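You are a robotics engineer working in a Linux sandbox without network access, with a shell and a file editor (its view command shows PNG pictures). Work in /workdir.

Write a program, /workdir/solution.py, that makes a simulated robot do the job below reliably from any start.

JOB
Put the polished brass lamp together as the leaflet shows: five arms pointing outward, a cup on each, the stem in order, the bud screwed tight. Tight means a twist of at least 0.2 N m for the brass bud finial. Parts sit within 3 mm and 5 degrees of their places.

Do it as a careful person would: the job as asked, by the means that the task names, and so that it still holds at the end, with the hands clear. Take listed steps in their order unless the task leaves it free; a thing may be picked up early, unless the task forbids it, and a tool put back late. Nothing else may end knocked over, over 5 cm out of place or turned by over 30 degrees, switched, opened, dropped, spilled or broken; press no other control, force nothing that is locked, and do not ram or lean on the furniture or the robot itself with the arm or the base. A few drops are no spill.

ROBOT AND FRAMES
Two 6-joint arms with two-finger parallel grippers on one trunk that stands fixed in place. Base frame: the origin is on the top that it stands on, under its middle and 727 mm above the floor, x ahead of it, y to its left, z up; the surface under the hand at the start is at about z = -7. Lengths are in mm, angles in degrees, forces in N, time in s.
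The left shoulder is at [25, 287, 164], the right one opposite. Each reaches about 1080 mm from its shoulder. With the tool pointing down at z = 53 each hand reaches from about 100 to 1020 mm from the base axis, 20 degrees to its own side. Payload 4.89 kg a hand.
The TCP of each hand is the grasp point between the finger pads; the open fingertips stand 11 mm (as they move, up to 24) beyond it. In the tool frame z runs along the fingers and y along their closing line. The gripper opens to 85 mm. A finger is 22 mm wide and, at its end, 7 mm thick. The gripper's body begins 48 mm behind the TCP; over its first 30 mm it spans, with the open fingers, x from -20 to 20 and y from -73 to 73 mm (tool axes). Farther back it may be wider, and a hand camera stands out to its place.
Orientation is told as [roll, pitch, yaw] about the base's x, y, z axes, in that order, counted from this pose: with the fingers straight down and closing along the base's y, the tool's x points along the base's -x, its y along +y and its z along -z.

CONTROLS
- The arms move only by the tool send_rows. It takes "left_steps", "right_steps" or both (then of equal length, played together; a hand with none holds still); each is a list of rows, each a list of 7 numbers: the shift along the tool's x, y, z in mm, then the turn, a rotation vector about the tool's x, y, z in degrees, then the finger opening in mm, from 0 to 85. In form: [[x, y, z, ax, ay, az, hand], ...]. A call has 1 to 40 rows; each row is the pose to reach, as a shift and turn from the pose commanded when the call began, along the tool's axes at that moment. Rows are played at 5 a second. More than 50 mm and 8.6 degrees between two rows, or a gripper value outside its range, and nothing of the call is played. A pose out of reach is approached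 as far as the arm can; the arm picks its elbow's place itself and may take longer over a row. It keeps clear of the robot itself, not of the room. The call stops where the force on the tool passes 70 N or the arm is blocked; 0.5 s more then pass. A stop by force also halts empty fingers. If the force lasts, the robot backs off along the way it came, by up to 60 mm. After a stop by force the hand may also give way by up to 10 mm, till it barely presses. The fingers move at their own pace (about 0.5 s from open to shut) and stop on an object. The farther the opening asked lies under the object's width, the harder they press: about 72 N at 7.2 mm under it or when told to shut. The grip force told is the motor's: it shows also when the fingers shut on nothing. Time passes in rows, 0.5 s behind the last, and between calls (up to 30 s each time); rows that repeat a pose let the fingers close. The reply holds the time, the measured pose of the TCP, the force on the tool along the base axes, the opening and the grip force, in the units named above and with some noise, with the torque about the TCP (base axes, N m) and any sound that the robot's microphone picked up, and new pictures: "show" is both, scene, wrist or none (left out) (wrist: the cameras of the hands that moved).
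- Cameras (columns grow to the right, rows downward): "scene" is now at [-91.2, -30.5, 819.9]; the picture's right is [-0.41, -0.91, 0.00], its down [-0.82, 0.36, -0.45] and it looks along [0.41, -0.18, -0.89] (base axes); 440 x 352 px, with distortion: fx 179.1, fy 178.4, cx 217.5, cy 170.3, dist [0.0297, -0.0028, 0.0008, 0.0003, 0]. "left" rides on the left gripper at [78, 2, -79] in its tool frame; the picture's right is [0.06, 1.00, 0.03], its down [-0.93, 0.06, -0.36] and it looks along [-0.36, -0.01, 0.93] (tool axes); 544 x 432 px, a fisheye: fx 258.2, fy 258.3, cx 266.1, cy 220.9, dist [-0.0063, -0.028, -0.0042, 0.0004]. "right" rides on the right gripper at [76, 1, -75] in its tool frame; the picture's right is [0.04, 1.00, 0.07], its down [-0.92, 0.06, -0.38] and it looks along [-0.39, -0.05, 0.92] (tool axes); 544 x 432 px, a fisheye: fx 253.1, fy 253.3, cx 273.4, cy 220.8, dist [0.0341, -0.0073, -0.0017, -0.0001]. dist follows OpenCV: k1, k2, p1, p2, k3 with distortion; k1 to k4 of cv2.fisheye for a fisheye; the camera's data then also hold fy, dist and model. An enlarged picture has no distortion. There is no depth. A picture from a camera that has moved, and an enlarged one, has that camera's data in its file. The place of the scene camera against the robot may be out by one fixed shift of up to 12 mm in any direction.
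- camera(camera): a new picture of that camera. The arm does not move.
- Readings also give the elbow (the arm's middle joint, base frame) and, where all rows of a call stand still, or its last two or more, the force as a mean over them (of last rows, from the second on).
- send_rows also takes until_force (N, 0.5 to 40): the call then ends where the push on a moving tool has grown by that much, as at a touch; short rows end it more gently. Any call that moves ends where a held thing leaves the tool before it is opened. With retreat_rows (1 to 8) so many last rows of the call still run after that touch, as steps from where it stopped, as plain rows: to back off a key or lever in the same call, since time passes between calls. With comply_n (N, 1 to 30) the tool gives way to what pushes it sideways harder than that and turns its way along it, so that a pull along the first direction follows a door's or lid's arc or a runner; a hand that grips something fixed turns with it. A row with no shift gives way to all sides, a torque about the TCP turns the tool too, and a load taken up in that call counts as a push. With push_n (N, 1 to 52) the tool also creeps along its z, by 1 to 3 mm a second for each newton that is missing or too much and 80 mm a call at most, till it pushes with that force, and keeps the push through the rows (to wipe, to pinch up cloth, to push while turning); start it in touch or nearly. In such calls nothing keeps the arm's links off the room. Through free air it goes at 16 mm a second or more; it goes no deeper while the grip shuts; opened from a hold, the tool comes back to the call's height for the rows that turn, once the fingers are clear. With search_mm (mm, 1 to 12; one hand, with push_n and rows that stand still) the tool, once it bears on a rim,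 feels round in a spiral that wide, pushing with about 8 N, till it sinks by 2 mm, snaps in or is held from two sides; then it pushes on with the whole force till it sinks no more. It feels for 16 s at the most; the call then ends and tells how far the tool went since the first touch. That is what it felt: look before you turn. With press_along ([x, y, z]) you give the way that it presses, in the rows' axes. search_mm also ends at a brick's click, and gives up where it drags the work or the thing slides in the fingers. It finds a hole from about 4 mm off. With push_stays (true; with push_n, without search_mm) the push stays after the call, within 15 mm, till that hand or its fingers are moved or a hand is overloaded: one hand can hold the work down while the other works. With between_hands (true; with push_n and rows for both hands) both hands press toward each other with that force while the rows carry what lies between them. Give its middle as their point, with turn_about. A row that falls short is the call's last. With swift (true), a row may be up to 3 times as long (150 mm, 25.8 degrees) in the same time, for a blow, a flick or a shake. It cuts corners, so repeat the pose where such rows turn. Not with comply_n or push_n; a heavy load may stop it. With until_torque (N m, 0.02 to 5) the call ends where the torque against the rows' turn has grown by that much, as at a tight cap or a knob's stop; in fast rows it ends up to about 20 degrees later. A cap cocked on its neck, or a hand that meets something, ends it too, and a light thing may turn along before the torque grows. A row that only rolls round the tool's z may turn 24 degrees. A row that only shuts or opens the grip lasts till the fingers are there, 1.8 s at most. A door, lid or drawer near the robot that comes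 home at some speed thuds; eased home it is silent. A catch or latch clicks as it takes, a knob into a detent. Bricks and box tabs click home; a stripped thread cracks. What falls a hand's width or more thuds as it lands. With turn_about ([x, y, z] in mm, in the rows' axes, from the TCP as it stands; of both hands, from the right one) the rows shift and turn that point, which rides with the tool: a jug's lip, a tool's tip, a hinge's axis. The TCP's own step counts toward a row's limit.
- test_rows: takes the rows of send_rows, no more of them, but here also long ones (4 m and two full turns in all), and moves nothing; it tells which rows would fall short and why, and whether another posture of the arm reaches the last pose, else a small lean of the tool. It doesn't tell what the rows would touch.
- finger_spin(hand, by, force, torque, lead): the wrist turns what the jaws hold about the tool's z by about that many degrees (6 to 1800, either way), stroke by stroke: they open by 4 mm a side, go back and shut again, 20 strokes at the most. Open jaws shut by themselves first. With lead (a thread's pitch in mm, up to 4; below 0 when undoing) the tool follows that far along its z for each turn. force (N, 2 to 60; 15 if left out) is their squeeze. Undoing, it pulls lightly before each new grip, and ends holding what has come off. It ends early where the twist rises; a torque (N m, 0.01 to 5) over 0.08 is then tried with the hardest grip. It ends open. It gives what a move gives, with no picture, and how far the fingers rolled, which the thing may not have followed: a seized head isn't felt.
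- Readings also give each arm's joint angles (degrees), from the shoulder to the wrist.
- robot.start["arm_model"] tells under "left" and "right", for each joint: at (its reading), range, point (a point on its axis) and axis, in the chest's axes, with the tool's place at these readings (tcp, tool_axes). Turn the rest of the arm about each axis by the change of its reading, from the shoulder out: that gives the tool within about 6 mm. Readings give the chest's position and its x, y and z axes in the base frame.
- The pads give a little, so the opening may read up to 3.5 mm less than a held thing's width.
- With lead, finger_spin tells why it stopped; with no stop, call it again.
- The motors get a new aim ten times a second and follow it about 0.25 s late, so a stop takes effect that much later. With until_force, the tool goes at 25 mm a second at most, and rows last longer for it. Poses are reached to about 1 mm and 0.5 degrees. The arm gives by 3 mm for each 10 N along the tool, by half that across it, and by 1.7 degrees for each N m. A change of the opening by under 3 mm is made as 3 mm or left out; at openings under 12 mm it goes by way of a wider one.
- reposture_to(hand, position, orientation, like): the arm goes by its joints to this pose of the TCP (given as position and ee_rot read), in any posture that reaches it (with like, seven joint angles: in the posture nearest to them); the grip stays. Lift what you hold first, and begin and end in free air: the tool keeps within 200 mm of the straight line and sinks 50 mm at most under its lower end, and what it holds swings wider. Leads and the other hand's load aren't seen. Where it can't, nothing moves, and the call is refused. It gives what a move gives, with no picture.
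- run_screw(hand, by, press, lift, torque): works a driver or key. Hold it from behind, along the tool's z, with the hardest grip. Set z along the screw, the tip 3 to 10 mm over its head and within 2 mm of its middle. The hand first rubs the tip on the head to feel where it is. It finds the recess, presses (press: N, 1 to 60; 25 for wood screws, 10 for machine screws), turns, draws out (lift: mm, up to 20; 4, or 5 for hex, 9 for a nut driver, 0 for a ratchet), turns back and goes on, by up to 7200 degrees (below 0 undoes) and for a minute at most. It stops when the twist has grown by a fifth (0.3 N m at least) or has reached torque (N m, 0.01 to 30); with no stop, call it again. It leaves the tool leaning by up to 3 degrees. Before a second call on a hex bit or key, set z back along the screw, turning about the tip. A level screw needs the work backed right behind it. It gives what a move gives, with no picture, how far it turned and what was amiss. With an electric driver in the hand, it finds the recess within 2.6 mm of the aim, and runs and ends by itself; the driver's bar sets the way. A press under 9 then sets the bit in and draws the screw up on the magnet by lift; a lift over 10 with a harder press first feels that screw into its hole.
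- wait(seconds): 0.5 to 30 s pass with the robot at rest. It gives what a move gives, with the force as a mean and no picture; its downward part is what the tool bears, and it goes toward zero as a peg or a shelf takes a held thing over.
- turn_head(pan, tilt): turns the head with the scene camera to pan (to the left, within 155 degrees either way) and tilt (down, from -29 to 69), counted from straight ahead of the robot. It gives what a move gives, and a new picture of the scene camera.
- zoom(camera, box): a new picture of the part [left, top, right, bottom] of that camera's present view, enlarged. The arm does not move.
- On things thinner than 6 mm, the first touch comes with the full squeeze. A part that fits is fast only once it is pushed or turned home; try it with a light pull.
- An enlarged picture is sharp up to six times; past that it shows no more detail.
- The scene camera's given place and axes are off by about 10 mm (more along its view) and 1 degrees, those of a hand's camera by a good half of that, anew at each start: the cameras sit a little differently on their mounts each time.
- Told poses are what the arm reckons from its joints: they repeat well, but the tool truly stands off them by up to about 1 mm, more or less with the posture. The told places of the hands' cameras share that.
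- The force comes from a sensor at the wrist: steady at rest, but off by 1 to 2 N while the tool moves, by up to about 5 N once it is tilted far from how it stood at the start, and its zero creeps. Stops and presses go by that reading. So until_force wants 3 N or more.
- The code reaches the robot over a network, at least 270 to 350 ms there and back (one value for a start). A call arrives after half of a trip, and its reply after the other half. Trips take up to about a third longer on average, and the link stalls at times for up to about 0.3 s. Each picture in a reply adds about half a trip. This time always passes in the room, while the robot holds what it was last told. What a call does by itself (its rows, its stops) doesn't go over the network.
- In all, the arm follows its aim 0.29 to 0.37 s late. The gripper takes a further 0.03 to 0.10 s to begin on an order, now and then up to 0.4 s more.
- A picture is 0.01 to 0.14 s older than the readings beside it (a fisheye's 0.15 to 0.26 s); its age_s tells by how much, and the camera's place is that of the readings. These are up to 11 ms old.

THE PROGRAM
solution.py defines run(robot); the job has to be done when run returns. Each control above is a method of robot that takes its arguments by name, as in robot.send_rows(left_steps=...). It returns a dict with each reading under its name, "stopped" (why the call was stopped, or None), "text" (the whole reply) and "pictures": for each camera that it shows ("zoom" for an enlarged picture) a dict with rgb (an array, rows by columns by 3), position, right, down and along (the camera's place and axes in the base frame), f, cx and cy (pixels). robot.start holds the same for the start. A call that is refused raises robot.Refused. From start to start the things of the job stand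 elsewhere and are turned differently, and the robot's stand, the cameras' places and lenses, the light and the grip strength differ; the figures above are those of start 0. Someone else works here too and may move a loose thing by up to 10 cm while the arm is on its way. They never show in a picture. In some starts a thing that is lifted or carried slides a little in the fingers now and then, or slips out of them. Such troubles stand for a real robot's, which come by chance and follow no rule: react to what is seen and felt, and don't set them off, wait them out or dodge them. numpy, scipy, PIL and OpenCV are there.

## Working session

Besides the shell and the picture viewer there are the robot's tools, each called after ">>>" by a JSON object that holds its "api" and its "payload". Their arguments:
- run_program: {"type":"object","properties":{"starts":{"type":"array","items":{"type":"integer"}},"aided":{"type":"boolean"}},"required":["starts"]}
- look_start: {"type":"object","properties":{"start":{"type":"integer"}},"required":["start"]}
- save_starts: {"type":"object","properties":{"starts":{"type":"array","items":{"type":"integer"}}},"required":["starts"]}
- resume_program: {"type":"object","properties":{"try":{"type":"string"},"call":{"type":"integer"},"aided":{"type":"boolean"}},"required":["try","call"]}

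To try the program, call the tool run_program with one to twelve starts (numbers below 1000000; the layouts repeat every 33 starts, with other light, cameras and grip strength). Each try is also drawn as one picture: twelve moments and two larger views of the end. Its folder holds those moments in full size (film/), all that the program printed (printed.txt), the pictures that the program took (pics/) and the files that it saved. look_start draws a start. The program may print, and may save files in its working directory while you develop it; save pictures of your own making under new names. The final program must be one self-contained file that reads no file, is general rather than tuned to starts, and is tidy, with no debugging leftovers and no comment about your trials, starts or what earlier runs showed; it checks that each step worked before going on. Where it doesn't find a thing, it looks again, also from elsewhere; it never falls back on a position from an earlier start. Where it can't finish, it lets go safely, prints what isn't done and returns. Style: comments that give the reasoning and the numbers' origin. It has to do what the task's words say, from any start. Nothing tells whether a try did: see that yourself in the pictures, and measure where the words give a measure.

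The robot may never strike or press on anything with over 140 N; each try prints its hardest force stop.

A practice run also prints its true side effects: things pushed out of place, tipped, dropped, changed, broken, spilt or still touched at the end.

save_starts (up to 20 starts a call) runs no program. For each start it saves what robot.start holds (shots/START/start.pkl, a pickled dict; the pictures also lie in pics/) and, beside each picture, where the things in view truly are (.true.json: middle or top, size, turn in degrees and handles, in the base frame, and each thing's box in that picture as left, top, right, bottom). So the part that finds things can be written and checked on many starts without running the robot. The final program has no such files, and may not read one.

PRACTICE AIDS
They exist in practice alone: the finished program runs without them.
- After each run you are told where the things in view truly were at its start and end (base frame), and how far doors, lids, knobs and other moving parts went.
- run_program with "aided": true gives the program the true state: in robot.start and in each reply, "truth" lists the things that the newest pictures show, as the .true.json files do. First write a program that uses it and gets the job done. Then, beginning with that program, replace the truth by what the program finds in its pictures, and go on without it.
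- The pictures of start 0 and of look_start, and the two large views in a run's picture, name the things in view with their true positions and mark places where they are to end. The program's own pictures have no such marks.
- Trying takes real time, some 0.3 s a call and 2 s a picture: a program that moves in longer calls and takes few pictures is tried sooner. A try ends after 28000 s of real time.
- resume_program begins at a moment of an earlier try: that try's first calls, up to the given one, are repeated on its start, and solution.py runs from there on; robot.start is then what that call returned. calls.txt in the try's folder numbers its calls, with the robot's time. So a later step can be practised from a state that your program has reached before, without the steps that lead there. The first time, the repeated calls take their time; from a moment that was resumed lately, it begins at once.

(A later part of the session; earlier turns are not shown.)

```bash
cd /workdir; cat src/30_body.py
```

```text
# ----------------------------------------------------------------------------
# The robot's body. Lengths are those of robot.start["arm_model"] for the right
# arm; the left one is its mirror image.
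# ----------------------------------------------------------------------------

SHOULDER = np.array([60.0, -420.0, 164.1])
UPPER_ARM, FOREARM, SIDE_STEP, WRIST, TOOL_LENGTH = 425.0, 392.0, 134.0, 100.0, 242.0
MIRROR = {"right": np.eye(4), "left": np.diag([1.0, -1, 1, 1])}
# The joints' ranges, less a reserve, and short of the stretched elbow and the aligned wrist.
JOINT_LOW, JOINT_HIGH = np.array([[-165, -90, 14, -61, 16, -170], [165, 107, 156, 268, 164, 170]], float)


def balls(a, b, radius):
    """A row of overlapping balls from a to b."""
    count = int(np.ceil(norm(np.subtract(b, a)) / (0.9 * radius))) + 1
    return np.c_[np.linspace(a, b, count), np.full(count, float(radius))]


def both_sides(rows):
    return np.vstack([rows, rows * (1, -1, 1, 1)])


# Balls round each link in its own frame. The arm's girths are those at which it touches things, which is
# well outside its tubes and hubs. The farther out a link, the more is added: 10 mm at the wrist, 2 on the hand.
LINKS = [np.vstack([balls((0, 0, -15), (0, 0, 15), 80), balls((0, 68, 10), (0, 135, 0), 80)]),
         np.vstack([balls((0, 136, 30), (0, 136, 55), 86), balls((0, 138, 110), (0, 138, 340), 58),
                    balls((0, 115, 406), (0, 155, 406), 91)]),
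         np.vstack([balls((0, 15, 0), (0, 15, 30), 84), balls((0, 7, 70), (0, 7, 392), 72),
                    balls((0, 60, 392), (0, 100, 392), 52)]),
         balls((-20, 0, 0), (60, 0, 0), 52),
         np.vstack([balls((0, 0, -262), (0, 0, -160), 50), balls((0, 0, -135), (0, 0, -115), 43),
                    balls((0, -20, -86), (0, 20, -86), 26),                                     # palm
                    *(balls((x, -18, -58), (x, 18, -58), 11) for x in (-11, 0, 11)),
                    balls((48, 0, -112), (60, 0, -106), 17), balls((72, 0, -97), (88, 0, -95), 23),   # camera
                    both_sides(balls((-41, 8, -93), (-41, 8, -108), 17))])]                     # cable box


def fingertip(opening):
    """How far the fingertips stand beyond the TCP: they swing on links 57 mm long."""
    return np.sqrt(57.0 ** 2 - (opening / 2 - 5) ** 2) - 32.5


def finger_balls(opening):
    y, z = opening / 2, fingertip(opening)
    across = [(11, y + dy, z, 0) for dy in (0, 7.5)]                                 # the tip's corners
    across += [(7.5, y + 3.8, z - dz, 3.8) for dz in np.linspace(3.8, 34, 6)]        # pad
    across += [(3, y + 9.5, z - 11, 5.5), (3, y + 11, z - 21, 6.5), (5, y + 14, z - 33, 8),   # its back
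               (6, y + 22, z - 49, 11), (13, y + 7.5, z - 45, 7.5)]                  # knuckles
    across += [(12, y + 7.5 + t * (5.7 - y), z - 45 - t * (z + 32.5), 9) for t in (0.25, 0.5, 0.75)]
    across += [(4, y + 25 + t * (35 - y), z - 51 - t * (z + 29), 13) for t in (0.33, 0.67, 1)]
    return both_sides(np.array([(x, y, z, r) for half, y, z, r in across
                                for x in np.linspace(-half, half, 2 if half < 7 else 3)]))


def link_frames(side, q):
    """The frames of the five LINKS for joint angles q (..., 6); the last is the tool's."""
    def turn(axis, by, at=(0, 0, 0)):
        return pose(at, rot(np.multiply.outer(by.ravel(), axis)).reshape(by.shape + (3, 3)))

    q = np.moveaxis(q, -1, 0)
    frames = [turn(UP, q[0], SHOULDER)]
    for joint in (turn(EY, q[1]), turn(EY, q[2], UPPER_ARM * UP), turn(EY, -q[3], (0, SIDE_STEP, FOREARM)),
                  turn(EX, 90 - q[4], WRIST * EX) @ pose(axes=DOWN) @ turn(UP, q[5], TOOL_LENGTH * UP)):
        frames.append(frames[-1] @ joint)
    frames = [MIRROR[side] @ frame for frame in frames]
    return frames[:-1] + [frames[-1] @ MIRROR[side]]


def joints_for(side, T):
    """Joint angles for tool poses, with the elbow up as at the start; NaN where out of reach."""
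    T = MIRROR[side] @ T @ MIRROR[side]
    along = T[..., :3, 2]
    wrist = T[..., :3, 3] - TOOL_LENGTH * along - SHOULDER
    ahead = np.sqrt(np.maximum(wrist[..., 0] ** 2 + wrist[..., 1] ** 2 - SIDE_STEP ** 2, 0))
    pan = np.arctan2(wrist[..., 1], wrist[..., 0]) - np.arctan2(SIDE_STEP, ahead)
    forward = np.stack([np.cos(pan), np.sin(pan), 0 * pan], -1)
    sideways = np.einsum("...i,...ij", np.cross(UP, forward), T[..., :3, :3])   # in the tool's axes
    pitch = np.arctan2(-np.sum(along * forward, -1), -along[..., 2])
    x, z = ahead - WRIST * np.cos(pitch), wrist[..., 2] + WRIST * np.sin(pitch)
    elbow = np.arccos(np.clip((x * x + z * z - UPPER_ARM ** 2 - FOREARM ** 2) / (2 * UPPER_ARM * FOREARM), -1, 1))
    lift = np.arctan2(x, z) - np.arctan2(FOREARM * np.sin(elbow), UPPER_ARM + FOREARM * np.cos(elbow))
    q = np.degrees(np.stack([(pan + np.pi) % (2 * np.pi) - np.pi, lift, elbow, lift + elbow - pitch,
                             np.arccos(np.clip(sideways[..., 2], -1, 1)),
                             np.arctan2(sideways[..., 0], sideways[..., 1])], -1))
    # With the wrist nearly over the shoulder, the first joint would whip round.
    reached = np.all((q >= JOINT_LOW) & (q <= JOINT_HIGH), -1) & (ahead > 60)
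    return np.where(reached[..., None], q, np.nan)


def carried(frames, rows):
    """Balls that ride on a frame, or on each of a stack of frames."""
    centres = rows[:, :3] @ np.swapaxes(frames[..., :3, :3], -1, -2) + frames[..., None, :3, 3]
    return np.concatenate([centres, np.broadcast_to(rows[:, 3:], centres.shape[:-1] + (1,))], -1)


# What stands fixed in the base frame: the arms' pedestals and the scene camera's mast.
TRUNK = Thing(Shape("trunk", [Tube((0, 0, 0), (0, 0, 45), 50), Block((-115, -35, 70), (78, 35, 110)),
                              Tube((0, 0, 100), (-105, 0, 550), 28), Tube((-105, 0, 550), (-160, 0, 800), 36),
                              Tube((-170, 0, 840), (-110, 0, 830), 85)]), margin=4)
PEDESTAL = Shape("pedestal", [Tube((0, 0, 40), (0, 0, 50), 96)])
PEDESTALS = {side: Thing(PEDESTAL, pose(apply(MIRROR[side], SHOULDER * (1, 1, 0))), 3) for side in HANDS}
```

```bash
cd /workdir; cat src/40_rig.py
```

```text
# ----------------------------------------------------------------------------
# The workplace, and moving in it. The robot keeps clear only of itself, so
# every way is checked here against the furniture and all that has been seen.
# ----------------------------------------------------------------------------

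# The furniture is told in the bench frame, which is found from the mat: its origin lies
# in the mat's top, x runs across the mat to the back wall. Measured on rectified pictures.
MAT = Block((-150, -640, -9), (150, 180, 0))
TABLE = Block((-400, -1400, -80), (400, 545, -9))
RACK = Block((-135, -53, 0), (135, -27, 35))


def furniture(bench):
    def slope(name, foot, lean, low, high, margin):
        return Thing(Shape(name, [Block(low, high)]), bench @ pose(foot, rot(lean * EY)), margin)

    walls = [Block((400, -2000, -800), (900, 1000, 2000)), Block((-1200, -2000, -800), (-750, 1000, 2000)),
             Block((-1200, 545, -800), (900, 1000, 2000)), Block((-1200, -2000, -800), (900, -1400, 2000)),
             Block((100, -2000, 755), (400, 1000, 2000)),          # shelf
             Block((-300, -1190, -9), (-80, -860, 35))]            # a crumpled shirt
    return [Thing(Shape("table", [TABLE, MAT]), bench), Thing(Shape("rack", [RACK]), bench),
            slope("leaflet", (175, 0, -9), 19.4, (0, -100, 0), (200, 325, 320), 10),
            Thing(Shape("walls", walls), bench, 20),
            slope("brackets", (400, 0, 590), -56.6, (0, -1400, 0), (200, 545, 300), 5)]


HEADROOM = 66    # mm over the mat: ways between places pass above any loose part, seen or not
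BERTH = 12       # mm kept from everything on those ways
LEVERS = np.array([10, 10, 10, 6, 5, 2.5])   # mm that the hand moves for a degree of each joint, about
ROW_SHIFT, ROW_TURN = 46, 8                  # just under what one row may move
GIVE = 0.3                                   # mm that the arm yields to a newton along the tool


def strain(q):
    """A cost for joint angles within 30 degrees of their limits."""
    return 3 * np.maximum(30 - np.minimum(q - JOINT_LOW, JOINT_HIGH - q), 0).sum(-1)


def around(point, distances, elevations, headings=range(0, 360, 30)):
    """Places to look at a point from."""
    return np.array([point + d * rot(h * UP) @ rot(-e * EY) @ EX
                     for d in distances for e in elevations for h in headings])


# A straight way between a tool pose T and free air: `out` is the shift, q the joint angles along it.
Way = collections.namedtuple("Way", "cost T out q load opening")


class Trouble(Exception):
    """A step did not work out."""


class NoWay(Trouble):
    """An arm cannot get there."""


class Rig:
    """The robot with what it knows of its surroundings."""

    def __init__(self, robot):
        self.robot, self.reading = robot, robot.start
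        self.bench, self.room, self.things, self.holes = np.eye(4), [], [], {}   # `holes` are the rack's
        self.headroom = ROD_TOP + 10   # until it is known where the rod stands
        self.hands = [Hand(self, side) for side in HANDS]
        self.hands[0].other, self.hands[1].other = self.hands[::-1]
        self.workers = list(self.hands)   # a hand whose camera cannot be calibrated only makes room
        self.random, self.whim = np.random.default_rng(0), 0   # `whim` shuffles the costs, to try a step another way
        self.lost_at = None               # where a part went missing

    def call(self, control, **arguments):
        try:
            reply = getattr(self.robot, control)(**arguments)
        except self.robot.Refused as refusal:
            raise Trouble(f"{control} was refused: {refusal}") from None
        if "left_position" in reply:
            self.reading = reply
        return reply

    def set_bench(self, bench, doubt=0):
        self.bench, self.room = bench, furniture(bench)
        for thing in self.room[1:]:
            thing.margin += doubt

    def lose(self, part):
        self.things.remove(part)
        self.lost_at = part.centre

    def whims(self, count):
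        return self.random.uniform(0, self.whim, count)

    @contextlib.contextmanager
    def without(self, part, but_with=()):
        """For planning ahead, to when a part has been picked up or others have been put on."""
        things, self.things = self.things, [t for t in self.things if t is not part] + list(but_with)
        try:
            yield
        finally:
            self.things = things

    def face(self, point, eyes, costs=0, but=(), hands=None, beside=False):
        """Brings the camera that gets there best to one of the eyes. Gives its hand, or None.

        The other arm makes room, unless the camera is to stand `beside` it.
        """
        options = [(*hand.vantage(point, eyes, costs, but, beside), hand) for hand in hands or self.workers]
        for _, q, hand in sorted(options, key=lambda option: option[0]):
            with contextlib.suppress(NoWay):
                if q is not None:
                    if beside:
                        hand.travel(q)
                    else:
                        hand.go([q])
                    return hand
        return None

    def zoom(self, camera, whole, point, radius):
        """An enlarged picture of a ball round a point. `whole` is the camera's present view."""
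        middle = np.clip(whole.project(point), 0, whole.size)
        half = max(radius * whole.scale(point), whole.size[0] / 12)   # no more detail past six times
        low, high = np.clip([middle - half, middle + half], 0, whole.size).round().astype(int)
        return self.call("zoom", camera=camera, box=[*map(int, low), *map(int, high)])["pictures"]["zoom"]


class Hand:
    def __init__(self, rig, side):
        self.rig, self.side, self.other = rig, side, None
        self.aim, self.opening = self.T, 85.0   # as last commanded
        self.held = None                        # a Thing in the tool's frame
        self.way_out = None                     # while the tool is down among things: the pose that it came from
        self.lens = rig.reading["pictures"][side]
        self.camera, self.mount = inv(self.T) @ View(self.lens).told, np.eye(4)
        self.shoulder = Thing(Shape("shoulder", [Tube((0, 0, -15), (0, 0, 200), 93)]), pose(apply(MIRROR[side], SHOULDER)))

    def read(self, name):
        return np.array(self.rig.reading[f"{self.side}_{name}"], float)

    @property
    def T(self):
        return pose(self.read("position"),
                    Rotation.from_euler("xyz", self.read("ee_rot"), degrees=True).as_matrix() @ DOWN)

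    @property
    def q(self):
        return np.delete(self.read("joint angles"), 2)   # the third reading is no real joint

    # --- Clearance

    def links(self, q, opening, load):
        """The balls round each link for joint angles. The last link has the fingers, and any balls in `load`."""
        tool = np.vstack([LINKS[-1], finger_balls(opening), *load])
        return [carried(f, rows) for f, rows in zip(link_frames(self.side, q), LINKS[:-1] + [tool])]

    def body(self, q=None, count=len(LINKS), load=None):
        """So many links of this arm as an obstacle, as it stands or at all the given joint angles."""
        load = load or self.held
        links = self.links(self.q if q is None else q, self.opening, [np.r_[load.centre, load.shape.radius]] if load else [])
        return Thing(Shape("robot arm", [Balls(np.concatenate(links[:count], -2).reshape(-1, 4))]), margin=8)

    def obstacles(self, *but):
        return [t for t in self.rig.room + self.rig.things if t not in but] + [TRUNK, PEDESTALS[self.other.side]]

    def clearance(self, q, obstacles, opening, held=None):
        """For each row of joint angles: the least gap to the obstacles and to the arm itself
        (gaps over 60 mm count as 60), and the height of the lowest point over the mat."""
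        if held:
            opening = max(opening, held.grip.width)
        links = self.links(q, opening, [np.pad(apply(held.T, held.shape.skin), ((0, 0), (0, 1)))] if held else [])
        body, outer = np.concatenate(links, 1), np.concatenate(links[2:], 1)
        least = np.full(len(q), 60.0)
        for thing, rows in [(t, body) for t in obstacles] + [(PEDESTALS[self.side], outer)]:
            near = norm(rows[..., :3] - thing.centre) - rows[..., 3] < thing.shape.radius + thing.margin + 60
            if near.any():
                gaps = np.full(near.shape, 60.0)
                gaps[near] = thing.distance(rows[near][:, :3]) - rows[near][:, 3]
                least = np.minimum(least, gaps.min(1))
        for i, (inner, hand) in enumerate(zip(np.concatenate(links[:3], 1), links[-1][:, 4:])):
            # The robot stops its hand about 6 mm from its own arm. That gap is well known, so it counts threefold.
            least[i] = min(least[i], 3 * (cdist(inner[:, :3], hand[:, :3]) - inner[:, 3:] - hand[:, 3] - 6).min())
        return least, (outer[..., 2] - outer[..., 3]).min(1) - self.rig.bench[2, 3]

    def leeway(self, q, obstacles, opening, held=None):
        """Clearance for ways between places, which also keep the headroom."""
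        least, lowest = self.clearance(q, obstacles, opening, held)
        return np.minimum(least, lowest - self.rig.headroom)

    def is_posture(self, q):
        """For each row of joint angles: whether it is how the arm would reach that tool pose."""
        return norm(joints_for(self.side, link_frames(self.side, q)[-1]) - q) < 1

    def can_swing(self, q):
        """For each row of joint angles: whether the shoulder, which stands far out, can turn that far."""
        pans = np.arange(JOINT_LOW[0], JOINT_HIGH[0], 3)
        rows = self.links(np.outer(pans, np.eye(6)[0]), 85, [])[0]
        gaps = np.min([(t.distance(rows[..., :3]) - rows[..., 3]).min(1) for t in self.obstacles()], 0)
        barred = pans[gaps < min(BERTH, np.interp(self.q[0], pans, gaps) - 3)]
        return ~np.any((q[:, :1] - barred) * (self.q[0] - barred) < 0, 1)

    def way_to(self, poses, opening, loads, rise, berth, part=None):
        """The cheapest Way to one of the tool poses that keeps `berth` mm from all but the ground, or None.

        `loads` are the part in the frame of each pose. The way leads straight up, by `rise` at least;
        if it is to pick up a `part` that stands in no hole, it may lead back along the fingers instead.
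        """
        q = joints_for(self.side, poses)
        crowding = np.maximum(450 - self.other.shoulder.distance(poses[:, :3, 3] - 200 * poses[:, :3, 2]), 0)
        askew = 200 * np.abs(poses[:, 2, 1]) + 3 * np.maximum(angle(poses[:, :3, 2], -UP) - 45, 0)   # level jaws are best
        costs = askew + strain(q) + 0.03 * norm((q - self.q) * LEVERS) + 0.3 * crowding + self.rig.whims(len(q))
        costs[~self.can_swing(q)] = np.inf
        order = np.argsort(costs)[:np.isfinite(costs).sum()]
        if not len(order):
            return None
        ground = self.rig.room[:2 if part and part.pegged else 1]   # the table, and the rack
        others = self.obstacles(part, *ground) + [self.other.shoulder]
        order = order[self.clearance(q[order], ground, min(opening, 52))[0] > 0.3]   # closing fingers reach farther
        lengths, best = np.r_[0:30:7.5, 30:rise + 200:15], None
        for i, slant in itertools.product(order, range(2 if part and not part.pegged else 1)):
            if best and costs[i] + 30 * slant >= best.cost or self.clearance(q[[i]], others, opening)[0] < berth:
                continue
            out = -poses[i, :3, 2] if slant else UP
            line = joints_for(self.side, pose(np.outer(lengths, out)) @ poses[i])
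            line = line[:np.argmax(np.r_[np.isnan(line[:, 0]), True])]
            room = self.leeway(line, self.obstacles() + [self.other.shoulder], opening, loads[i])
            free = np.flatnonzero((room > BERTH) & (lengths[:len(line)] >= rise))
            if not len(free):
                continue
            line = line[:free[0] + 1]
            least = self.clearance(line, others, opening)[0].min()
            if part:   # it may start in touch with a neighbour, but must not be lifted into anything
                gaps = self.clearance(line, others, opening, loads[i])[0]
                least = min(least, 3 * (gaps.min() - min(gaps[0], 0)) + 6, 3 * self.clearance(line, [part], opening)[0].min())
            cost = costs[i] + 30 * slant + 1.5 * max(12 - least, 0) ** 2
            if least > berth and (not best or cost < best.cost):
                best = Way(cost, poses[i], lengths[free[0]] * out, line, loads[i], opening)
        return best

    # --- Moving

    def send(self, poses, **options):
        """Plays tool poses as rows. Gives why it was stopped, or None."""
        for first in range(0, len(poses), 40):
            steps = inv(self.aim) @ np.array(poses[first:first + 40])
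            rows = np.c_[steps[:, :3, 3], rotvec(steps[:, :3, :3]), np.full(len(steps), self.opening)]
            reply = self.rig.call("send_rows", **{f"{self.side}_steps": rows.round(3).tolist()}, **options)
            # What the links touch, the wrist cannot feel; only the reply's text tells of it.
            stopped = reply["stopped"] or ("leant on something" if "leant on" in reply["text"] else None)
            self.aim = self.T if stopped else self.aim @ steps[-1]
            if self.held and (self.read("finger_gap") < 3 or "left the tool" in (stopped or "")):
                lost, self.held, self.rig.lost_at = self.held, None, self.T[:3, 3]
                self.opening = lost.grip.opening
                raise Trouble(f"the {lost.shape.name} slipped out of the fingers")
            if stopped:
                return stopped
        return None

    def follow(self, poses):
        """Plays poses that are expected to touch nothing, and checks the arrival."""
        way = np.array([self.aim, *poses])
        stopped = self.send([*poses, poses[-1]])   # the arm lags by about a row
        if stopped:
            if self.way_out is None:
                self.way_out = way[max(norm((way - self.T)[:, :3, 3]).argmin() - 1, 0)]
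            raise Trouble(f"the {self.side} arm {stopped}")
        # Rows count from the commanded pose, which is not told. The tool sticks up to 0.5 mm off
        # it, so a reading corrects the reckoning only in part, unless the two are far apart.
        off = inv(self.aim) @ self.T
        off = np.r_[off[:3, 3], rotvec(off[:3, :3])]
        self.aim = self.T if norm(off) > 1.5 else nudge(self.aim, 0.25 * off)
        if norm(off) > 15:
            raise Trouble(f"the {self.side} arm fell short")

    def straight(self, goal, step, start=None):
        """Poses on the straight way to a goal, at most `step` mm apart."""
        start = self.aim if start is None else start
        way = inv(start) @ goal
        shift, turn = way[:3, 3], rotvec(way[:3, :3])
        share = np.linspace(0, 1, 2 + int(max(norm(shift) / step, norm(turn) / ROW_TURN)))[1:, None]
        return list(start @ pose(share * shift, rot(share * turn)))

    def move(self, goal, step=30):
        self.follow(self.straight(goal, step))

    def feel(self, poses, force):
        """Plays poses on a straight line until the tool meets so many newtons. Gives the mm left to go."""
        goal, along = poses[-1], unit(poses[-1][:3, 3] - self.aim[:3, 3])
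        stopped = self.send(poses, until_force=force)
        short = (goal - self.T)[:3, 3] @ along
        if "as much as was asked" in (stopped or ""):   # the commanded pose then stays on the line
            self.aim = pose(-short * along) @ goal
        elif not stopped and short > 2 + GIVE * force:
            self.aim = self.T
            raise Trouble(f"the {self.side} arm fell short")
        return short

    def withdraw(self):
        """Feels its way back into free air, unless it is there."""
        goal, self.way_out = self.way_out, None
        if goal is not None and norm(way := (goal - self.aim)[:3, 3]) > 5:
            if norm(way[:2]) < 8:   # straight up, off any guide
                way[:2] = 0
            if self.feel(self.straight(pose(way) @ self.aim, 5), 15) > 8:
                raise Trouble(f"the {self.side} hand caught on something")

    def grip(self, opening):
        self.opening = float(opening)
        self.send([self.aim])
        return float(self.read("finger_gap"))

    def route(self, goal):
        """Corners of a free way in joint space: trees grown from both ends, then cut short."""
        start, obstacles, random = self.q, self.obstacles() + [self.other.body()], self.rig.random
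        ends = np.array([start, goal])
        cramped = self.leeway(ends, obstacles, self.opening, self.held)

        def free_part(a, b):
            q = np.linspace(a, b, 2 + int(norm((b - a) * LEVERS) / BERTH))[1:]
            # Close to an end that is cramped itself, it is enough to gain room.
            needed = np.minimum((cramped - 3 + 0.1 * cdist(q * LEVERS, ends * LEVERS)).min(1), BERTH)
            free = self.leeway(q, obstacles, self.opening, self.held) >= needed
            free &= self.is_posture(q) | (norm((q - start) * LEVERS) < 60)
            return q[:np.argmin(np.r_[free, False])], free.all()

        def grow(tree, target):
            branch = min(tree, key=lambda b: norm((b[-1] - target) * LEVERS))
            q, reached = free_part(branch[-1], target)
            if reached or len(q) > 4:
                tree.append(branch + [target if reached else q[-3]])
            return reached

        trees = [[start]], [[goal]]
        for attempt in range(400):
            one, two = trees[attempt % 2], trees[1 - attempt % 2]
            if attempt:
                spread = min(60 + 6 * attempt, 500)   # try small detours first, upward ones above all
                detour = (random.normal(size=6) - (0, 0.7, 0.7, 0.8, 0, 0)) * spread / LEVERS
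                grow(one, np.clip(start + random.random() * (goal - start) + detour, JOINT_LOW, JOINT_HIGH))
            if grow(two, one[-1][-1]):
                break
        else:
            raise NoWay(f"no free way for the {self.side} arm")
        corners = trees[0][-1] + trees[1][-1][-2::-1]
        for _ in range(2 * (len(corners) > 2)):   # once from either end
            rest = [q for a, b in zip(corners, corners[1:]) for q in np.linspace(a, b, 4)[1:]]
            corners = corners[:1]
            while rest:
                far = next((i for i in range(len(rest) - 1, 0, -1) if free_part(corners[-1], rest[i])[1]), 0)
                corners, rest = corners + [rest[far]], rest[far + 1:]
            corners.reverse()
        return corners

    def travel(self, goal):
        """Goes to joint angles by a free way."""
        if norm((goal - self.q) * LEVERS) < 3:
            return
        corners, self.way_out = self.route(goal), None
        for a, b in zip(corners, corners[1:]):   # a call for each leg, as the arm would cut the corners
            fine = link_frames(self.side, np.linspace(a, b, 1000))[-1]
            steps = inv(fine[:-1]) @ fine[1:]
            rows = np.cumsum(np.maximum(norm(steps[:, :3, 3]) / ROW_SHIFT, norm(rotvec(steps[:, :3, :3])) / ROW_TURN))
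            marks = np.linspace(0, rows[-1], 2 + int(rows[-1]))[1:-1]
            self.follow([*fine[np.searchsorted(rows, marks)], fine[-1]])

    def park(self, shape, gap):
        """Moves this arm well away from a shape, unless it is `gap` mm clear of it already."""
        def room(q):
            return self.clearance(q, [Thing(shape, margin=150)], self.opening, self.held)[0] + 150

        if room(self.q[None])[0] > gap:
            return
        # Either the tool points down from a more or less folded arm, or the arm just shifts aside.
        folds = itertools.product(range(-150, 151, 15), range(-60, 16, 15), (45, 65, 90, 110, 125, 140))
        parks = np.vstack([[(pan, lift, elbow, lift + elbow, 90, 0) for pan, lift, elbow in folds],
                           self.q + self.rig.random.normal(size=(150, 6)) * (20, 20, 20, 15, 10, 20)])
        obstacles = self.obstacles() + [self.other.body()]
        parks = parks[self.is_posture(parks) & self.can_swing(parks)]
        parks = parks[np.minimum(self.leeway(parks, obstacles, self.opening, self.held), room(parks) + 3) > BERTH]
        costs = 0.15 * norm((parks - self.q) * LEVERS) + strain(parks) - room(parks) + self.rig.whims(len(parks))
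        for q in parks[np.argsort(costs)[:24:8]]:
            with contextlib.suppress(NoWay):
                return self.travel(q)
        raise NoWay(f"the {self.side} arm cannot make room")

    def go(self, q, load=None):
        """Has the other arm make room for a row of joint angles and any load to come, and goes to the last of them."""
        work = [q[0], q[len(q) // 2], q[-1]]
        try:
            self.other.park(self.body(np.array([*np.linspace(self.q, q[-1], 6)[1:-1], *work]), load=load).shape, 45)
        except NoWay:   # then this arm has to go round it
            self.other.park(self.body(np.array(work), load=load).shape, 45)
        self.travel(q[-1])

    # --- Looking

    def gripper(self, with_camera=True):
        """The hand as it hides things."""
        gap = float(self.read("finger_gap"))
        pads = [Block((-11.5, y, fingertip(gap) - 38), (11.5, y + 8, fingertip(gap) + 0.5))
                for y in (gap / 2, -gap / 2 - 8)]
        rows = np.vstack([finger_balls(gap), LINKS[-1][(LINKS[-1][:, 0] == 0) | with_camera]])
        return Thing(Shape("gripper", pads + [Balls(rows)]), self.T)

    def vantage(self, point, eyes, costs, but, beside):
        """The cheapest (cost, joint angles) that put the camera at one of `eyes`, facing a point."""
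        costs = costs + np.zeros(len(eyes))
        probes = point + np.vstack([np.zeros(3), 15 * np.eye(3)[:2], -15 * np.eye(3)[:2]])
        walls = [t for t in self.obstacles(*but) if t is not self.rig.room[0]] + [PEDESTALS[self.side]]
        obstacles = self.obstacles() + [self.other.shoulder]
        if beside:
            walls += [self.other.gripper(), self.other.body(count=4)]
            obstacles.append(Thing(self.other.body().shape, margin=50))   # which leaves that arm room to work
        costs += [600 * np.any([t.hides(eye, probes) for t in walls if t.distance(point) > 0], 0).mean() for eye in eyes]
        # The point is kept 10 degrees over the picture's middle, away from the fingers.
        rolls = pose(axes=rot(np.outer(np.arange(0, 360, 30), UP)) @ rot(-10 * EX)) @ inv(self.camera @ self.mount)
        q = joints_for(self.side, np.concatenate([pose(eye, axes_along(point - eye)) @ rolls for eye in eyes]))
        costs = np.repeat(costs, len(rolls)) + 0.25 * norm((q - self.q) * LEVERS) + strain(q)
        costs[~self.can_swing(q)] = np.inf
        order = np.argsort(costs)[:np.isfinite(costs).sum()]
        for some in (order[i:i + 30] for i in range(0, len(order), 30)):
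            for i in some[self.leeway(q[some], obstacles, self.opening, self.held) > BERTH]:
                if not self.body(q[i], 4).hides(eyes[i // len(rolls)], point[None])[0]:
                    return costs[i], q[i]
        return np.inf, None

    def look(self, point=None, radius=None, but=()):
        """The camera's whole view, or an enlarged one of a ball round a point."""
        if point is None:
            picture = self.rig.call("camera", camera=self.side)["pictures"][self.side]
        else:
            whole = View(self.lens)
            whole.T = self.T @ self.camera @ self.mount
            picture = self.rig.zoom(self.side, whole, point, radius)
        blockers = [Thing(t.shape, t.T) for t in self.rig.things + self.rig.room[1:3] if t not in but]
        for hand in self.rig.hands:
            blockers += [hand.gripper(hand is not self), hand.body(count=4), PEDESTALS[hand.side]]
            if hand.held and hand.held not in but:
                blockers.append(Thing(hand.held.shape, hand.T @ hand.held.T, 1))
        return View(picture, self.mount, blockers + [TRUNK])
```

```bash
cd /workdir; cat src/50_find.py
```

```text
# ----------------------------------------------------------------------------
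# Finding the mat, the foot and the loose parts.
# ----------------------------------------------------------------------------

MAT_MIDDLE, BRAID = (MAT.low + MAT.high) * (0.5, 0.5, 0), 6   # a light braid, 6 mm wide, hems the dark mat


def find_mat(views, guess, reach, turns, cell, slack):
    """The bench frame that lays the mat's outline best on the braid, and how much braid was seen.

    It looks `reach` mm round the guess; the views may disagree by `slack` mm.
    """
    sides = np.round(((MAT.high - MAT.low)[:2] - BRAID) / cell).astype(int)
    spare, beside = round(reach / cell), round(7 / cell) + 1
    ground = grid(*((np.arange(-spare, n + spare + 1) - n / 2) * cell for n in sides))
    frames = [guess @ pose(MAT_MIDDLE, rot(turn * UP)) for turn in turns]
    scores = np.zeros((len(views), len(turns), 2 * spare + 1, 2 * spare + 1), np.float32)
    for view, maps in zip(views, scores):
        green = np.log(view.rgb[..., 1].astype(np.float32) + 16)
        for frame, score in zip(frames, maps):
            uv = view.project(apply(frame, ground))
            light, red = sample(green, uv), sample(view.channels[..., 1], uv) * view.within(uv)
            for axis, inward in itertools.product((0, 1), (1, -1)):
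                # The braid is much lighter than the red mat on one side, and no darker than the table.
                inner, outer = (light - np.roll(light, -way * beside, axis) for way in (inward, -inward))
                braid = np.clip(np.minimum(inner, outer + 0.08) / 0.25, 0, 1) \
                    * np.clip(np.roll(red, -inward * beside, axis) / 0.15 - 1.3, 0, 1)
                run = np.cumsum(np.moveaxis(braid, axis, 0), 1)
                run = run[:2 * spare + 1] if inward > 0 else run[sides[axis]:]
                score += np.moveaxis(run[:, sides[1 - axis]:] - run[:, :2 * spare + 1], 0, axis) / (2 * sides.sum())
    window = np.array([1, round(slack / cell), round(slack / cell)])
    agreed = sum(ndimage.maximum_filter(s, 2 * window + 1) + 0.1 * s for s in scores)
    k, *shift = np.unravel_index(agreed.argmax(), agreed.shape)
    return frames[k] @ pose(np.r_[np.subtract(shift, spare) * cell, 0] - MAT_MIDDLE), agreed.max() / 1.1


TWO_ENDED = (BALL, COLUMN, COLLAR)   # these are the same either way up


def attitudes(shape, sight):
    """The ways that a loose part may be turned, 12 to 20 degrees apart. `sight` points to the camera."""
    def ring(count):
        return rot(np.outer(np.linspace(0, 360, max(round(count), 1), endpoint=False), UP))

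    if shape is BRANCH:
        turned = [ring(30) @ rot(aspect * EY) @ side
                  for aspect in range(0, 181, 20) for side in ring(18 * np.sin(np.radians(aspect)))]
    else:   # a turned part looks the same from all sides
        turned = [ring(24 * np.sin(np.radians(aspect))) @ rot(aspect * EY)
                  for aspect in range(0, 91 if shape in TWO_ENDED else 181, 15)]
    return axes_along(sight) @ np.concatenate(turned)


def height_over_ground(bench, points):
    p = into(bench, points)
    on_mat = np.all((p[..., :2] > MAT.low[:2]) & (p[..., :2] < MAT.high[:2]), -1)
    return p[..., 2] - np.where(on_mat, 0, TABLE.high[2])


def on_ground(bench, part):
    """Whether a part rests on the bench, and not only on the rack, the lamp or another part."""
    return height_over_ground(bench, part.skin).min() < 3


def settled(bench, shape, T, eye):
    """The pose slid along the line of sight until the part rests on the mat or the table."""
    sight = eye - apply(T, shape.centre)
    for _ in range(2):
        T = pose(-sight / sight[2] * height_over_ground(bench, apply(T, shape.skin)).min()) @ T
    return T


def fit_lying(bench, shape, T, view, lean=10):
    """Refines the pose of a part that rests on the bench."""
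    for reach in FINE:
        T, support = fit(shape, settled(bench, shape, T, view.eye), [view], [reach], (3, 3, 0.1, lean, lean, lean))
    return T, support


def fit_propped(shape, T, view):
    """Refines the pose of a part that may rest on anything. Its size in the picture tells how far off it is."""
    return fit(shape, T, [view], (4, *FINE), (3, 3, 15, 10, 10, 10), axes_along(view.eye - T[:3, 3]))


def recognise(rig, view, place, radius, kinds, but=(), fallen=()):
    """The part that lies within `radius` of a place, as a Thing, or None if none is plain to see.

    Only `fallen` kinds are looked for on top of other things.
    """
    fits, others = [], [t for t in rig.things if t not in but]
    for shape in kinds:
        coarse = view.shrunk(place, 24 / min(shape.radius, 35))   # so that 15 degrees make a few pixels
        shifts = disc(max(radius, shape.radius - 5), 1.5 / coarse.scale(place))
        found = sweep(coarse, shape, pose(place, attitudes(shape, view.eye - place)) @ pose(-shape.centre), shifts)
        # Seen edge on, a branch matches any straight edge, so it needs many more guesses.
        found = [T for score, T in found[:25 if shape is BRANCH else 5] if score > 0.3]
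        ways = [partial(fit_lying, rig.bench)] + [fit_propped] * (shape in fallen)
        guesses = [(T, way, 0) for T in found for way in ways]
        if shape is not BRANCH:   # in doubt, it stands upright
            guesses += [(T, partial(ways[0], lean=0), 3) for _, T in sweep(coarse, shape, [pose(place - shape.centre)], shifts)]
        for T, way, bonus in guesses:
            T, support = way(shape, T, view)
            part = Thing(shape, T)
            if way is fit_propped and proof(support) > 0:   # it must touch something, and sink into nothing
                gaps = [t.distance(part.skin).min() for t in rig.room[:2] + others]
                if min(gaps[1:]) > 4 or min(gaps) < -4:
                    continue
            if all(t.distance(part.centre) > (-4 if shape is BRANCH else 6) for t in others):
                fits.append((proof(support) + bonus - 5 * (way is fit_propped), way, part))
    if not fits:
        return None
    _, way, best = max(fits, key=lambda f: f[0])
    best.T, support = way(best.shape, best.T, view)
    rival = max([0] + [p for p, _, t in fits if t.shape is not best.shape and norm(t.centre - best.centre) < 20])
    in_view = view.part_in_view(best.shape, best.T)
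    note("recognise", view, place=place, best=(best.shape.name, best.T), share=share(support), proof=proof(support), rival=rival, in_view=in_view, propped=way is fit_propped)
    lead = 2 if abs(unit(view.eye - best.centre) @ best.axis) > 0.96 else 1.3   # end on, all turned parts are mere rings
    plain = share(support) > (0.58 if best.shape is BRANCH else 0.64) and proof(support) > max(lead * rival, 20)
    return best if plain and in_view > 0.65 else None


def glints(rig, view, spot):
    """Yields the places in a whole view that look like brass and are not explained, the plainest first."""
    cell, along = 2, np.arange(-330, 330, 2)
    plan = grid(along, along, -3) + into(rig.bench, spot) * (1, 1, 0)
    ground = apply(rig.bench, plan)
    rough = ground[1::3, 1::3]
    clear = good_sight(view, rough.reshape(-1, 3), 1.15).reshape(rough.shape[:2])
    off_braid = np.abs(box_distance(plan[..., :2], MAT.low[:2], MAT.high[:2]) + 1) > 10
    flat = sample(view.channels, view.project(ground))
    gx, gy = (cv2.Sobel(flat, cv2.CV_32F, *d, scale=1 / 8) for d in ((1, 0), (0, 1)))
    known, tried = list(rig.things), np.zeros(ground.shape[:2], bool)
    for _ in range(10):
        for thing in set(rig.things) - set(known):
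            clear &= ~thing.hides(view.eye, rough.reshape(-1, 3)).reshape(clear.shape)
        known = list(rig.things)
        mask = np.kron(ndimage.minimum_filter(clear, 5), np.ones((3, 3), np.float32))
        # A straight edge has slopes in one direction only; a part has them in all.
        xx, xy, yy = (cv2.GaussianBlur((a * b).sum(-1) * mask * off_braid, (0, 0), 12 / cell)
                      for a, b in ((gx, gx), (gx, gy), (gy, gy)))
        busy = np.sqrt(np.maximum((xx + yy) / 2 - np.hypot((xx - yy) / 2, xy), 0))
        # Brass has far more green than blue, unlike the mat, the braid and the robot.
        yellow = ndimage.maximum_filter(cv2.blur(flat[..., 2] * mask, (3, 3)), 15)
        score = busy * np.clip(4 * yellow - 1.2, 0, 1) * mask * ~tried
        peak = np.unravel_index(score.argmax(), score.shape)
        if score[peak] < 0.025:
            return
        tried |= norm(ground - ground[peak]) < 30
        sight = view.eye - ground[peak]
        note("glint", None, score=score[peak], busy=busy[peak], yellow=yellow[peak])
        yield ground[peak] + sight / sight[2] * (14 - height_over_ground(rig.bench, ground[peak]))


def good_sight(view, points, stretch=1.0):
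    """Which points are in view, near enough and from high enough to make out a part."""
    sight = view.eye - points
    good = (norm(sight) < 480 * stretch) & (angle(sight, UP) < 46 * stretch)
    good[good] = view.sees(points[good], 12)
    return good


STEM = (BELL, BALL, COLUMN, BOWL, COLLAR)
KIT = collections.Counter([*STEM, BUD] + 5 * [BRANCH, CUP])


def known_parts(rig):
    return collections.Counter(t.shape for t in rig.things + [h.held for h in rig.hands] if t and t.shape in KIT)


def missing_parts(rig):
    return KIT - known_parts(rig)


def survey(rig, looks):
    """Looks over the bench until all parts of the kit are known; first near the place where one went missing."""
    find_branches(rig)
    near, rig.lost_at = rig.lost_at, None
    cells = grid(np.arange(-390, 391, 20), np.arange(-1000, 531, 20), 8)
    far = MAT.distance(cells) if near is None else norm((cells - into(rig.bench, near))[..., :2])
    chance, cells = np.exp(-far / 80), apply(rig.bench, cells)
    for thing in rig.room[1:] + rig.things + [TRUNK, *PEDESTALS.values()]:
        chance *= np.minimum(thing.distance(cells), thing.distance(cells + 40 * UP)) > 5
    for _ in range(looks):
        missing = missing_parts(rig)
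        if not missing:
            return
        spot = cells.reshape(-1, 3)[np.argmax(ndimage.gaussian_filter(chance, 4) * chance ** 0.3)]
        eyes = around(spot, [300, 380], [58, 72])
        hand = rig.face(spot, eyes, rig.random.uniform(0, 60, len(eyes)))
        chance[norm(cells - spot) < (30 if hand else 100)] *= 0.1
        if not hand:
            continue
        whole = hand.look()
        note("whole", whole, spot=spot)
        seen = ndimage.binary_erosion(good_sight(whole, cells.reshape(-1, 3)).reshape(chance.shape))
        left = np.where(seen, 0.01, 1)
        kinds = [shape for shape in KIT if shape is not BRANCH or shape in missing]
        fallen, size = missing if sum(missing.values()) < 3 else (), 100 if BRANCH in missing else 70
        for place in glints(rig, whole, spot):
            part = whole.sees(place[None]).all() and recognise(rig, hand.look(place, size), place, 32, kinds, (), fallen)
            if part:
                rig.things.append(part)
            else:   # worth a look from elsewhere
                left[norm(cells - place) < 40] = 0.5
        chance *= left
        surplus = known_parts(rig) - KIT   # then one of that kind was mistaken: all get another look
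        for part in [t for t in rig.things if t.shape in surplus and on_ground(rig.bench, t)]:
            rig.things.remove(part)
            chance[norm(cells - part.centre) < 40] = 3


def fit_foot(view, guesses, radius, doubt=(10, 10, 10, 0.5, 0.5, 0)):
    """Finds the foot within `radius` of any of the guessed poses; gives its pose and share of support."""
    best = sweep(view.shrunk(guesses[0][:3, 3], 0.6), PLAIN_FOOT, guesses, disc(radius, 2.5))
    T, support = fit(PLAIN_FOOT, best[0][1] if best else guesses[0], [view], (5, 4, 3, 2, 1.5, 1, 1), doubt)
    return pose(T[:3, 3], guesses[0][:3, :3]), share(support)


def turned_to_sockets(T, views):
    """The foot's pose turned about the rod so that its sockets lie on the seen ones."""
    def support(turned):
        return sum(edge_equations(view, SOCKETS, turned, 1.0)[3].sum() for view in views)

    return max((T @ pose(axes=rot(turn * UP)) for turn in range(-36, 36, 2)), key=support)


def spot_foot(rig):
    """Looks for the foot, wherever on the mat it stands. Gives its pose, the hand and its whole view."""
    guesses = pose(apply(rig.bench, grid(np.arange(-200, 201, 40), np.arange(-640, 181, 40)).reshape(-1, 3)))
    for offset in (0, 0, -200, 200):
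        spot = apply(rig.bench, MAT_MIDDLE + offset * EY)
        eyes = around(spot, [450, 500], [66, 74])
        hand = rig.face(spot, eyes, rig.random.uniform(0, 60, len(eyes)))
        if hand:
            whole = hand.look()
            T = fit_foot(whole, guesses, 30)[0]
            T, seen = fit_foot(hand.look(apply(T, 60 * UP), 110), [T], 20)
            note("spot", whole, T=T, share=seen)
            if seen > 0.5:
                return T, hand, whole
    raise Trouble("the foot was not found")


def calibrate(hand, foot):
    """Measures the foot's place and the camera's true place on the hand together, from four sides.

    Once the foot's place is known, it is kept, and two sides will do for the other hand.
    """
    hub, views, places, known = apply(foot.T, 80 * UP), [], [], not foot.margin
    home = heading(hand.shoulder.T[:3, 3] - hub)
    for elevation, turn in ((45, -70), (65, 0), (32, 30), (55, 100), (50, -30), (60, 60), (70, 180), (40, -120)):
        eyes = around(hub, [260, 340, 420], [elevation], home + turn + np.array([-20, 0, 20]))
        if len(views) < 4 and hand.rig.face(hub, eyes, 3 * norm(eyes - hub), [foot], [hand]):
            view = hand.look(hub, 80, [foot])
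            T, seen = fit_foot(view, [foot.T], 35)
            note("foot", view, T=T, share=seen)
            if seen > 0.5:
                views.append(view)
                places.append(T[:3, 3] - (view.eye - view.told[:3, 3]))
    if len(views) < 3 - known:
        raise Trouble("the foot could not be seen from enough sides")
    # First the shifts alone: the foot stands where it was seen, plus the camera's shift.
    doubt = np.array(3 * [0.5 if known else 50] + [1e-3, 1e-3, 5] + [10, 10, 10, 1, 1, 1])
    shifts = solve(np.vstack([np.c_[np.eye(3), -v.told[:3, :3]] for v in views]), np.ravel(places - foot.T[:3, 3]),
                   np.ones(3 * len(views)), 1 / np.r_[doubt[:3], doubt[6:9]] ** 2)
    T, mount = pose(shifts[:3]) @ foot.T, pose(shifts[3:])
    for reach in (4, 3, 2, 1.5, 1.2, 1, 0.7, 0.7):
        for view in views:
            view.T = view.told @ mount
        if reach == 1:
            T = turned_to_sockets(T, views)
        own, lens, offsets, support = map(np.concatenate, zip(*(edge_equations(v, FOOT, T, reach) for v in views)))
        gone = np.r_[(T - foot.T)[:3, 3] @ T[:3, :3], 0, 0, 0, mount[:3, 3], rotvec(mount[:3, :3])]
        step = solve(np.c_[own, lens], offsets, support / reach ** 2, 1 / doubt ** 2, -gone)
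        T, mount = nudge(T, step[:6], FOOT.centre), nudge(mount, step[6:])
    note("calibrated", None, side=hand.side, T=T, mount=mount, share=share(support))
    if share(support) < 0.6:
        raise Trouble("the views of the foot disagree")
    hand.mount, foot.T, foot.margin = mount, T, 0


def is_empty(rig, hole):
    return all(t.distance(apply(hole, 10 * UP)) > 10 for t in rig.things)


def find_branches(rig):
    """Finds the branches that stand in the rack's five holes, whichever way they point.

    They tell the rack's place better than the mat does, so the bench is moved to suit them.
    """
    middle, offsets = apply(rig.bench, (0, 0, 40)), []
    for _ in range(2 if rig.holes else 4):
        eyes = around(middle, [300], [55, 65])
        hand = missing_parts(rig)[BRANCH] and rig.face(middle, eyes, rig.random.uniform(0, 100, len(eyes)))
        for x in range(-112, 113, 56) if hand else []:
            hole = rig.bench @ pose((x, -40, 34.5))
            if not is_empty(rig, hole):
                continue
            view = hand.look(hole[:3, 3], 95)
            poses = [hole @ pose(axes=rot(turn * UP) @ rot(3 * EY)) for turn in range(0, 360, 90)]
            for _, T in sweep(view.shrunk(middle, 1.0), BRANCH, poses, disc(10, 1))[:1]:
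                T, support = fit(BRANCH, T, [view], FINE, (3, 3, 0.05, 2, 2, 3))
                note("branch", view, T=T, off=into(hole, T[:3, 3]), share=share(support))
                if share(support) > 0.42:
                    rig.things.append(Thing(BRANCH, T))
                    rig.holes[x] = pose(apply(T, -PEG / 2 * UP) + PEG / 2 * UP, axes_along(UP, T[:3, 0]))
                    offsets.append((T - hole)[:3, 3] * (1, 1, 0))
    if offsets:
        rig.set_bench(pose(np.median(offsets, 0)) @ rig.bench)


def spot_bench(rig, again):
    """A first idea of the bench from the pictures at the start. If need be, the head looks about for more."""
    views = [View(picture) for picture in rig.robot.start["pictures"].values()]
    for pans in ((), (-30, 0, 30))[again:]:
        views += [View(rig.call("turn_head", pan=pan, tilt=60)["pictures"]["scene"]) for pan in pans]
        # The mat may lie anywhere in the arms' reach ahead, more or less across the robot.
        bench, braid = find_mat(views, pose((350, 350, 4)), 560, np.arange(-48, 40, 2), 5, 15)
        if braid > 0.7:
            return bench
    raise Trouble("the mat was not found")


def get_bearings(rig, again=False):
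    """Finds the bench and the foot, and calibrates both hand cameras. Gives the foot."""
    bench = spot_bench(rig, again)
    rig.set_bench(bench, 25)
    for hand in rig.hands:   # up over the rod, wherever that is
        if hand.T[2, 3] < ROD_TOP + 70:
            hand.move(pose((ROD_TOP + 75 - hand.T[2, 3]) * UP) @ hand.T)
    T, hand, whole = spot_foot(rig)
    foot = Thing(FOOT, T, 20)
    rig.things, rig.headroom = [foot], HEADROOM
    calibrate(hand, foot)
    whole.T, bench[2, 3] = whole.told @ hand.mount, foot.T[2, 3]
    bench, braid = find_mat([whole], bench, 45, np.arange(-3, 3.1, 0.25), 1.5, 0)
    note("bench", None, T=bench, braid=braid)
    rig.set_bench(bench)
    try:
        calibrate(hand.other, foot)
    except Trouble:
        rig.workers = [hand]
    return foot
```

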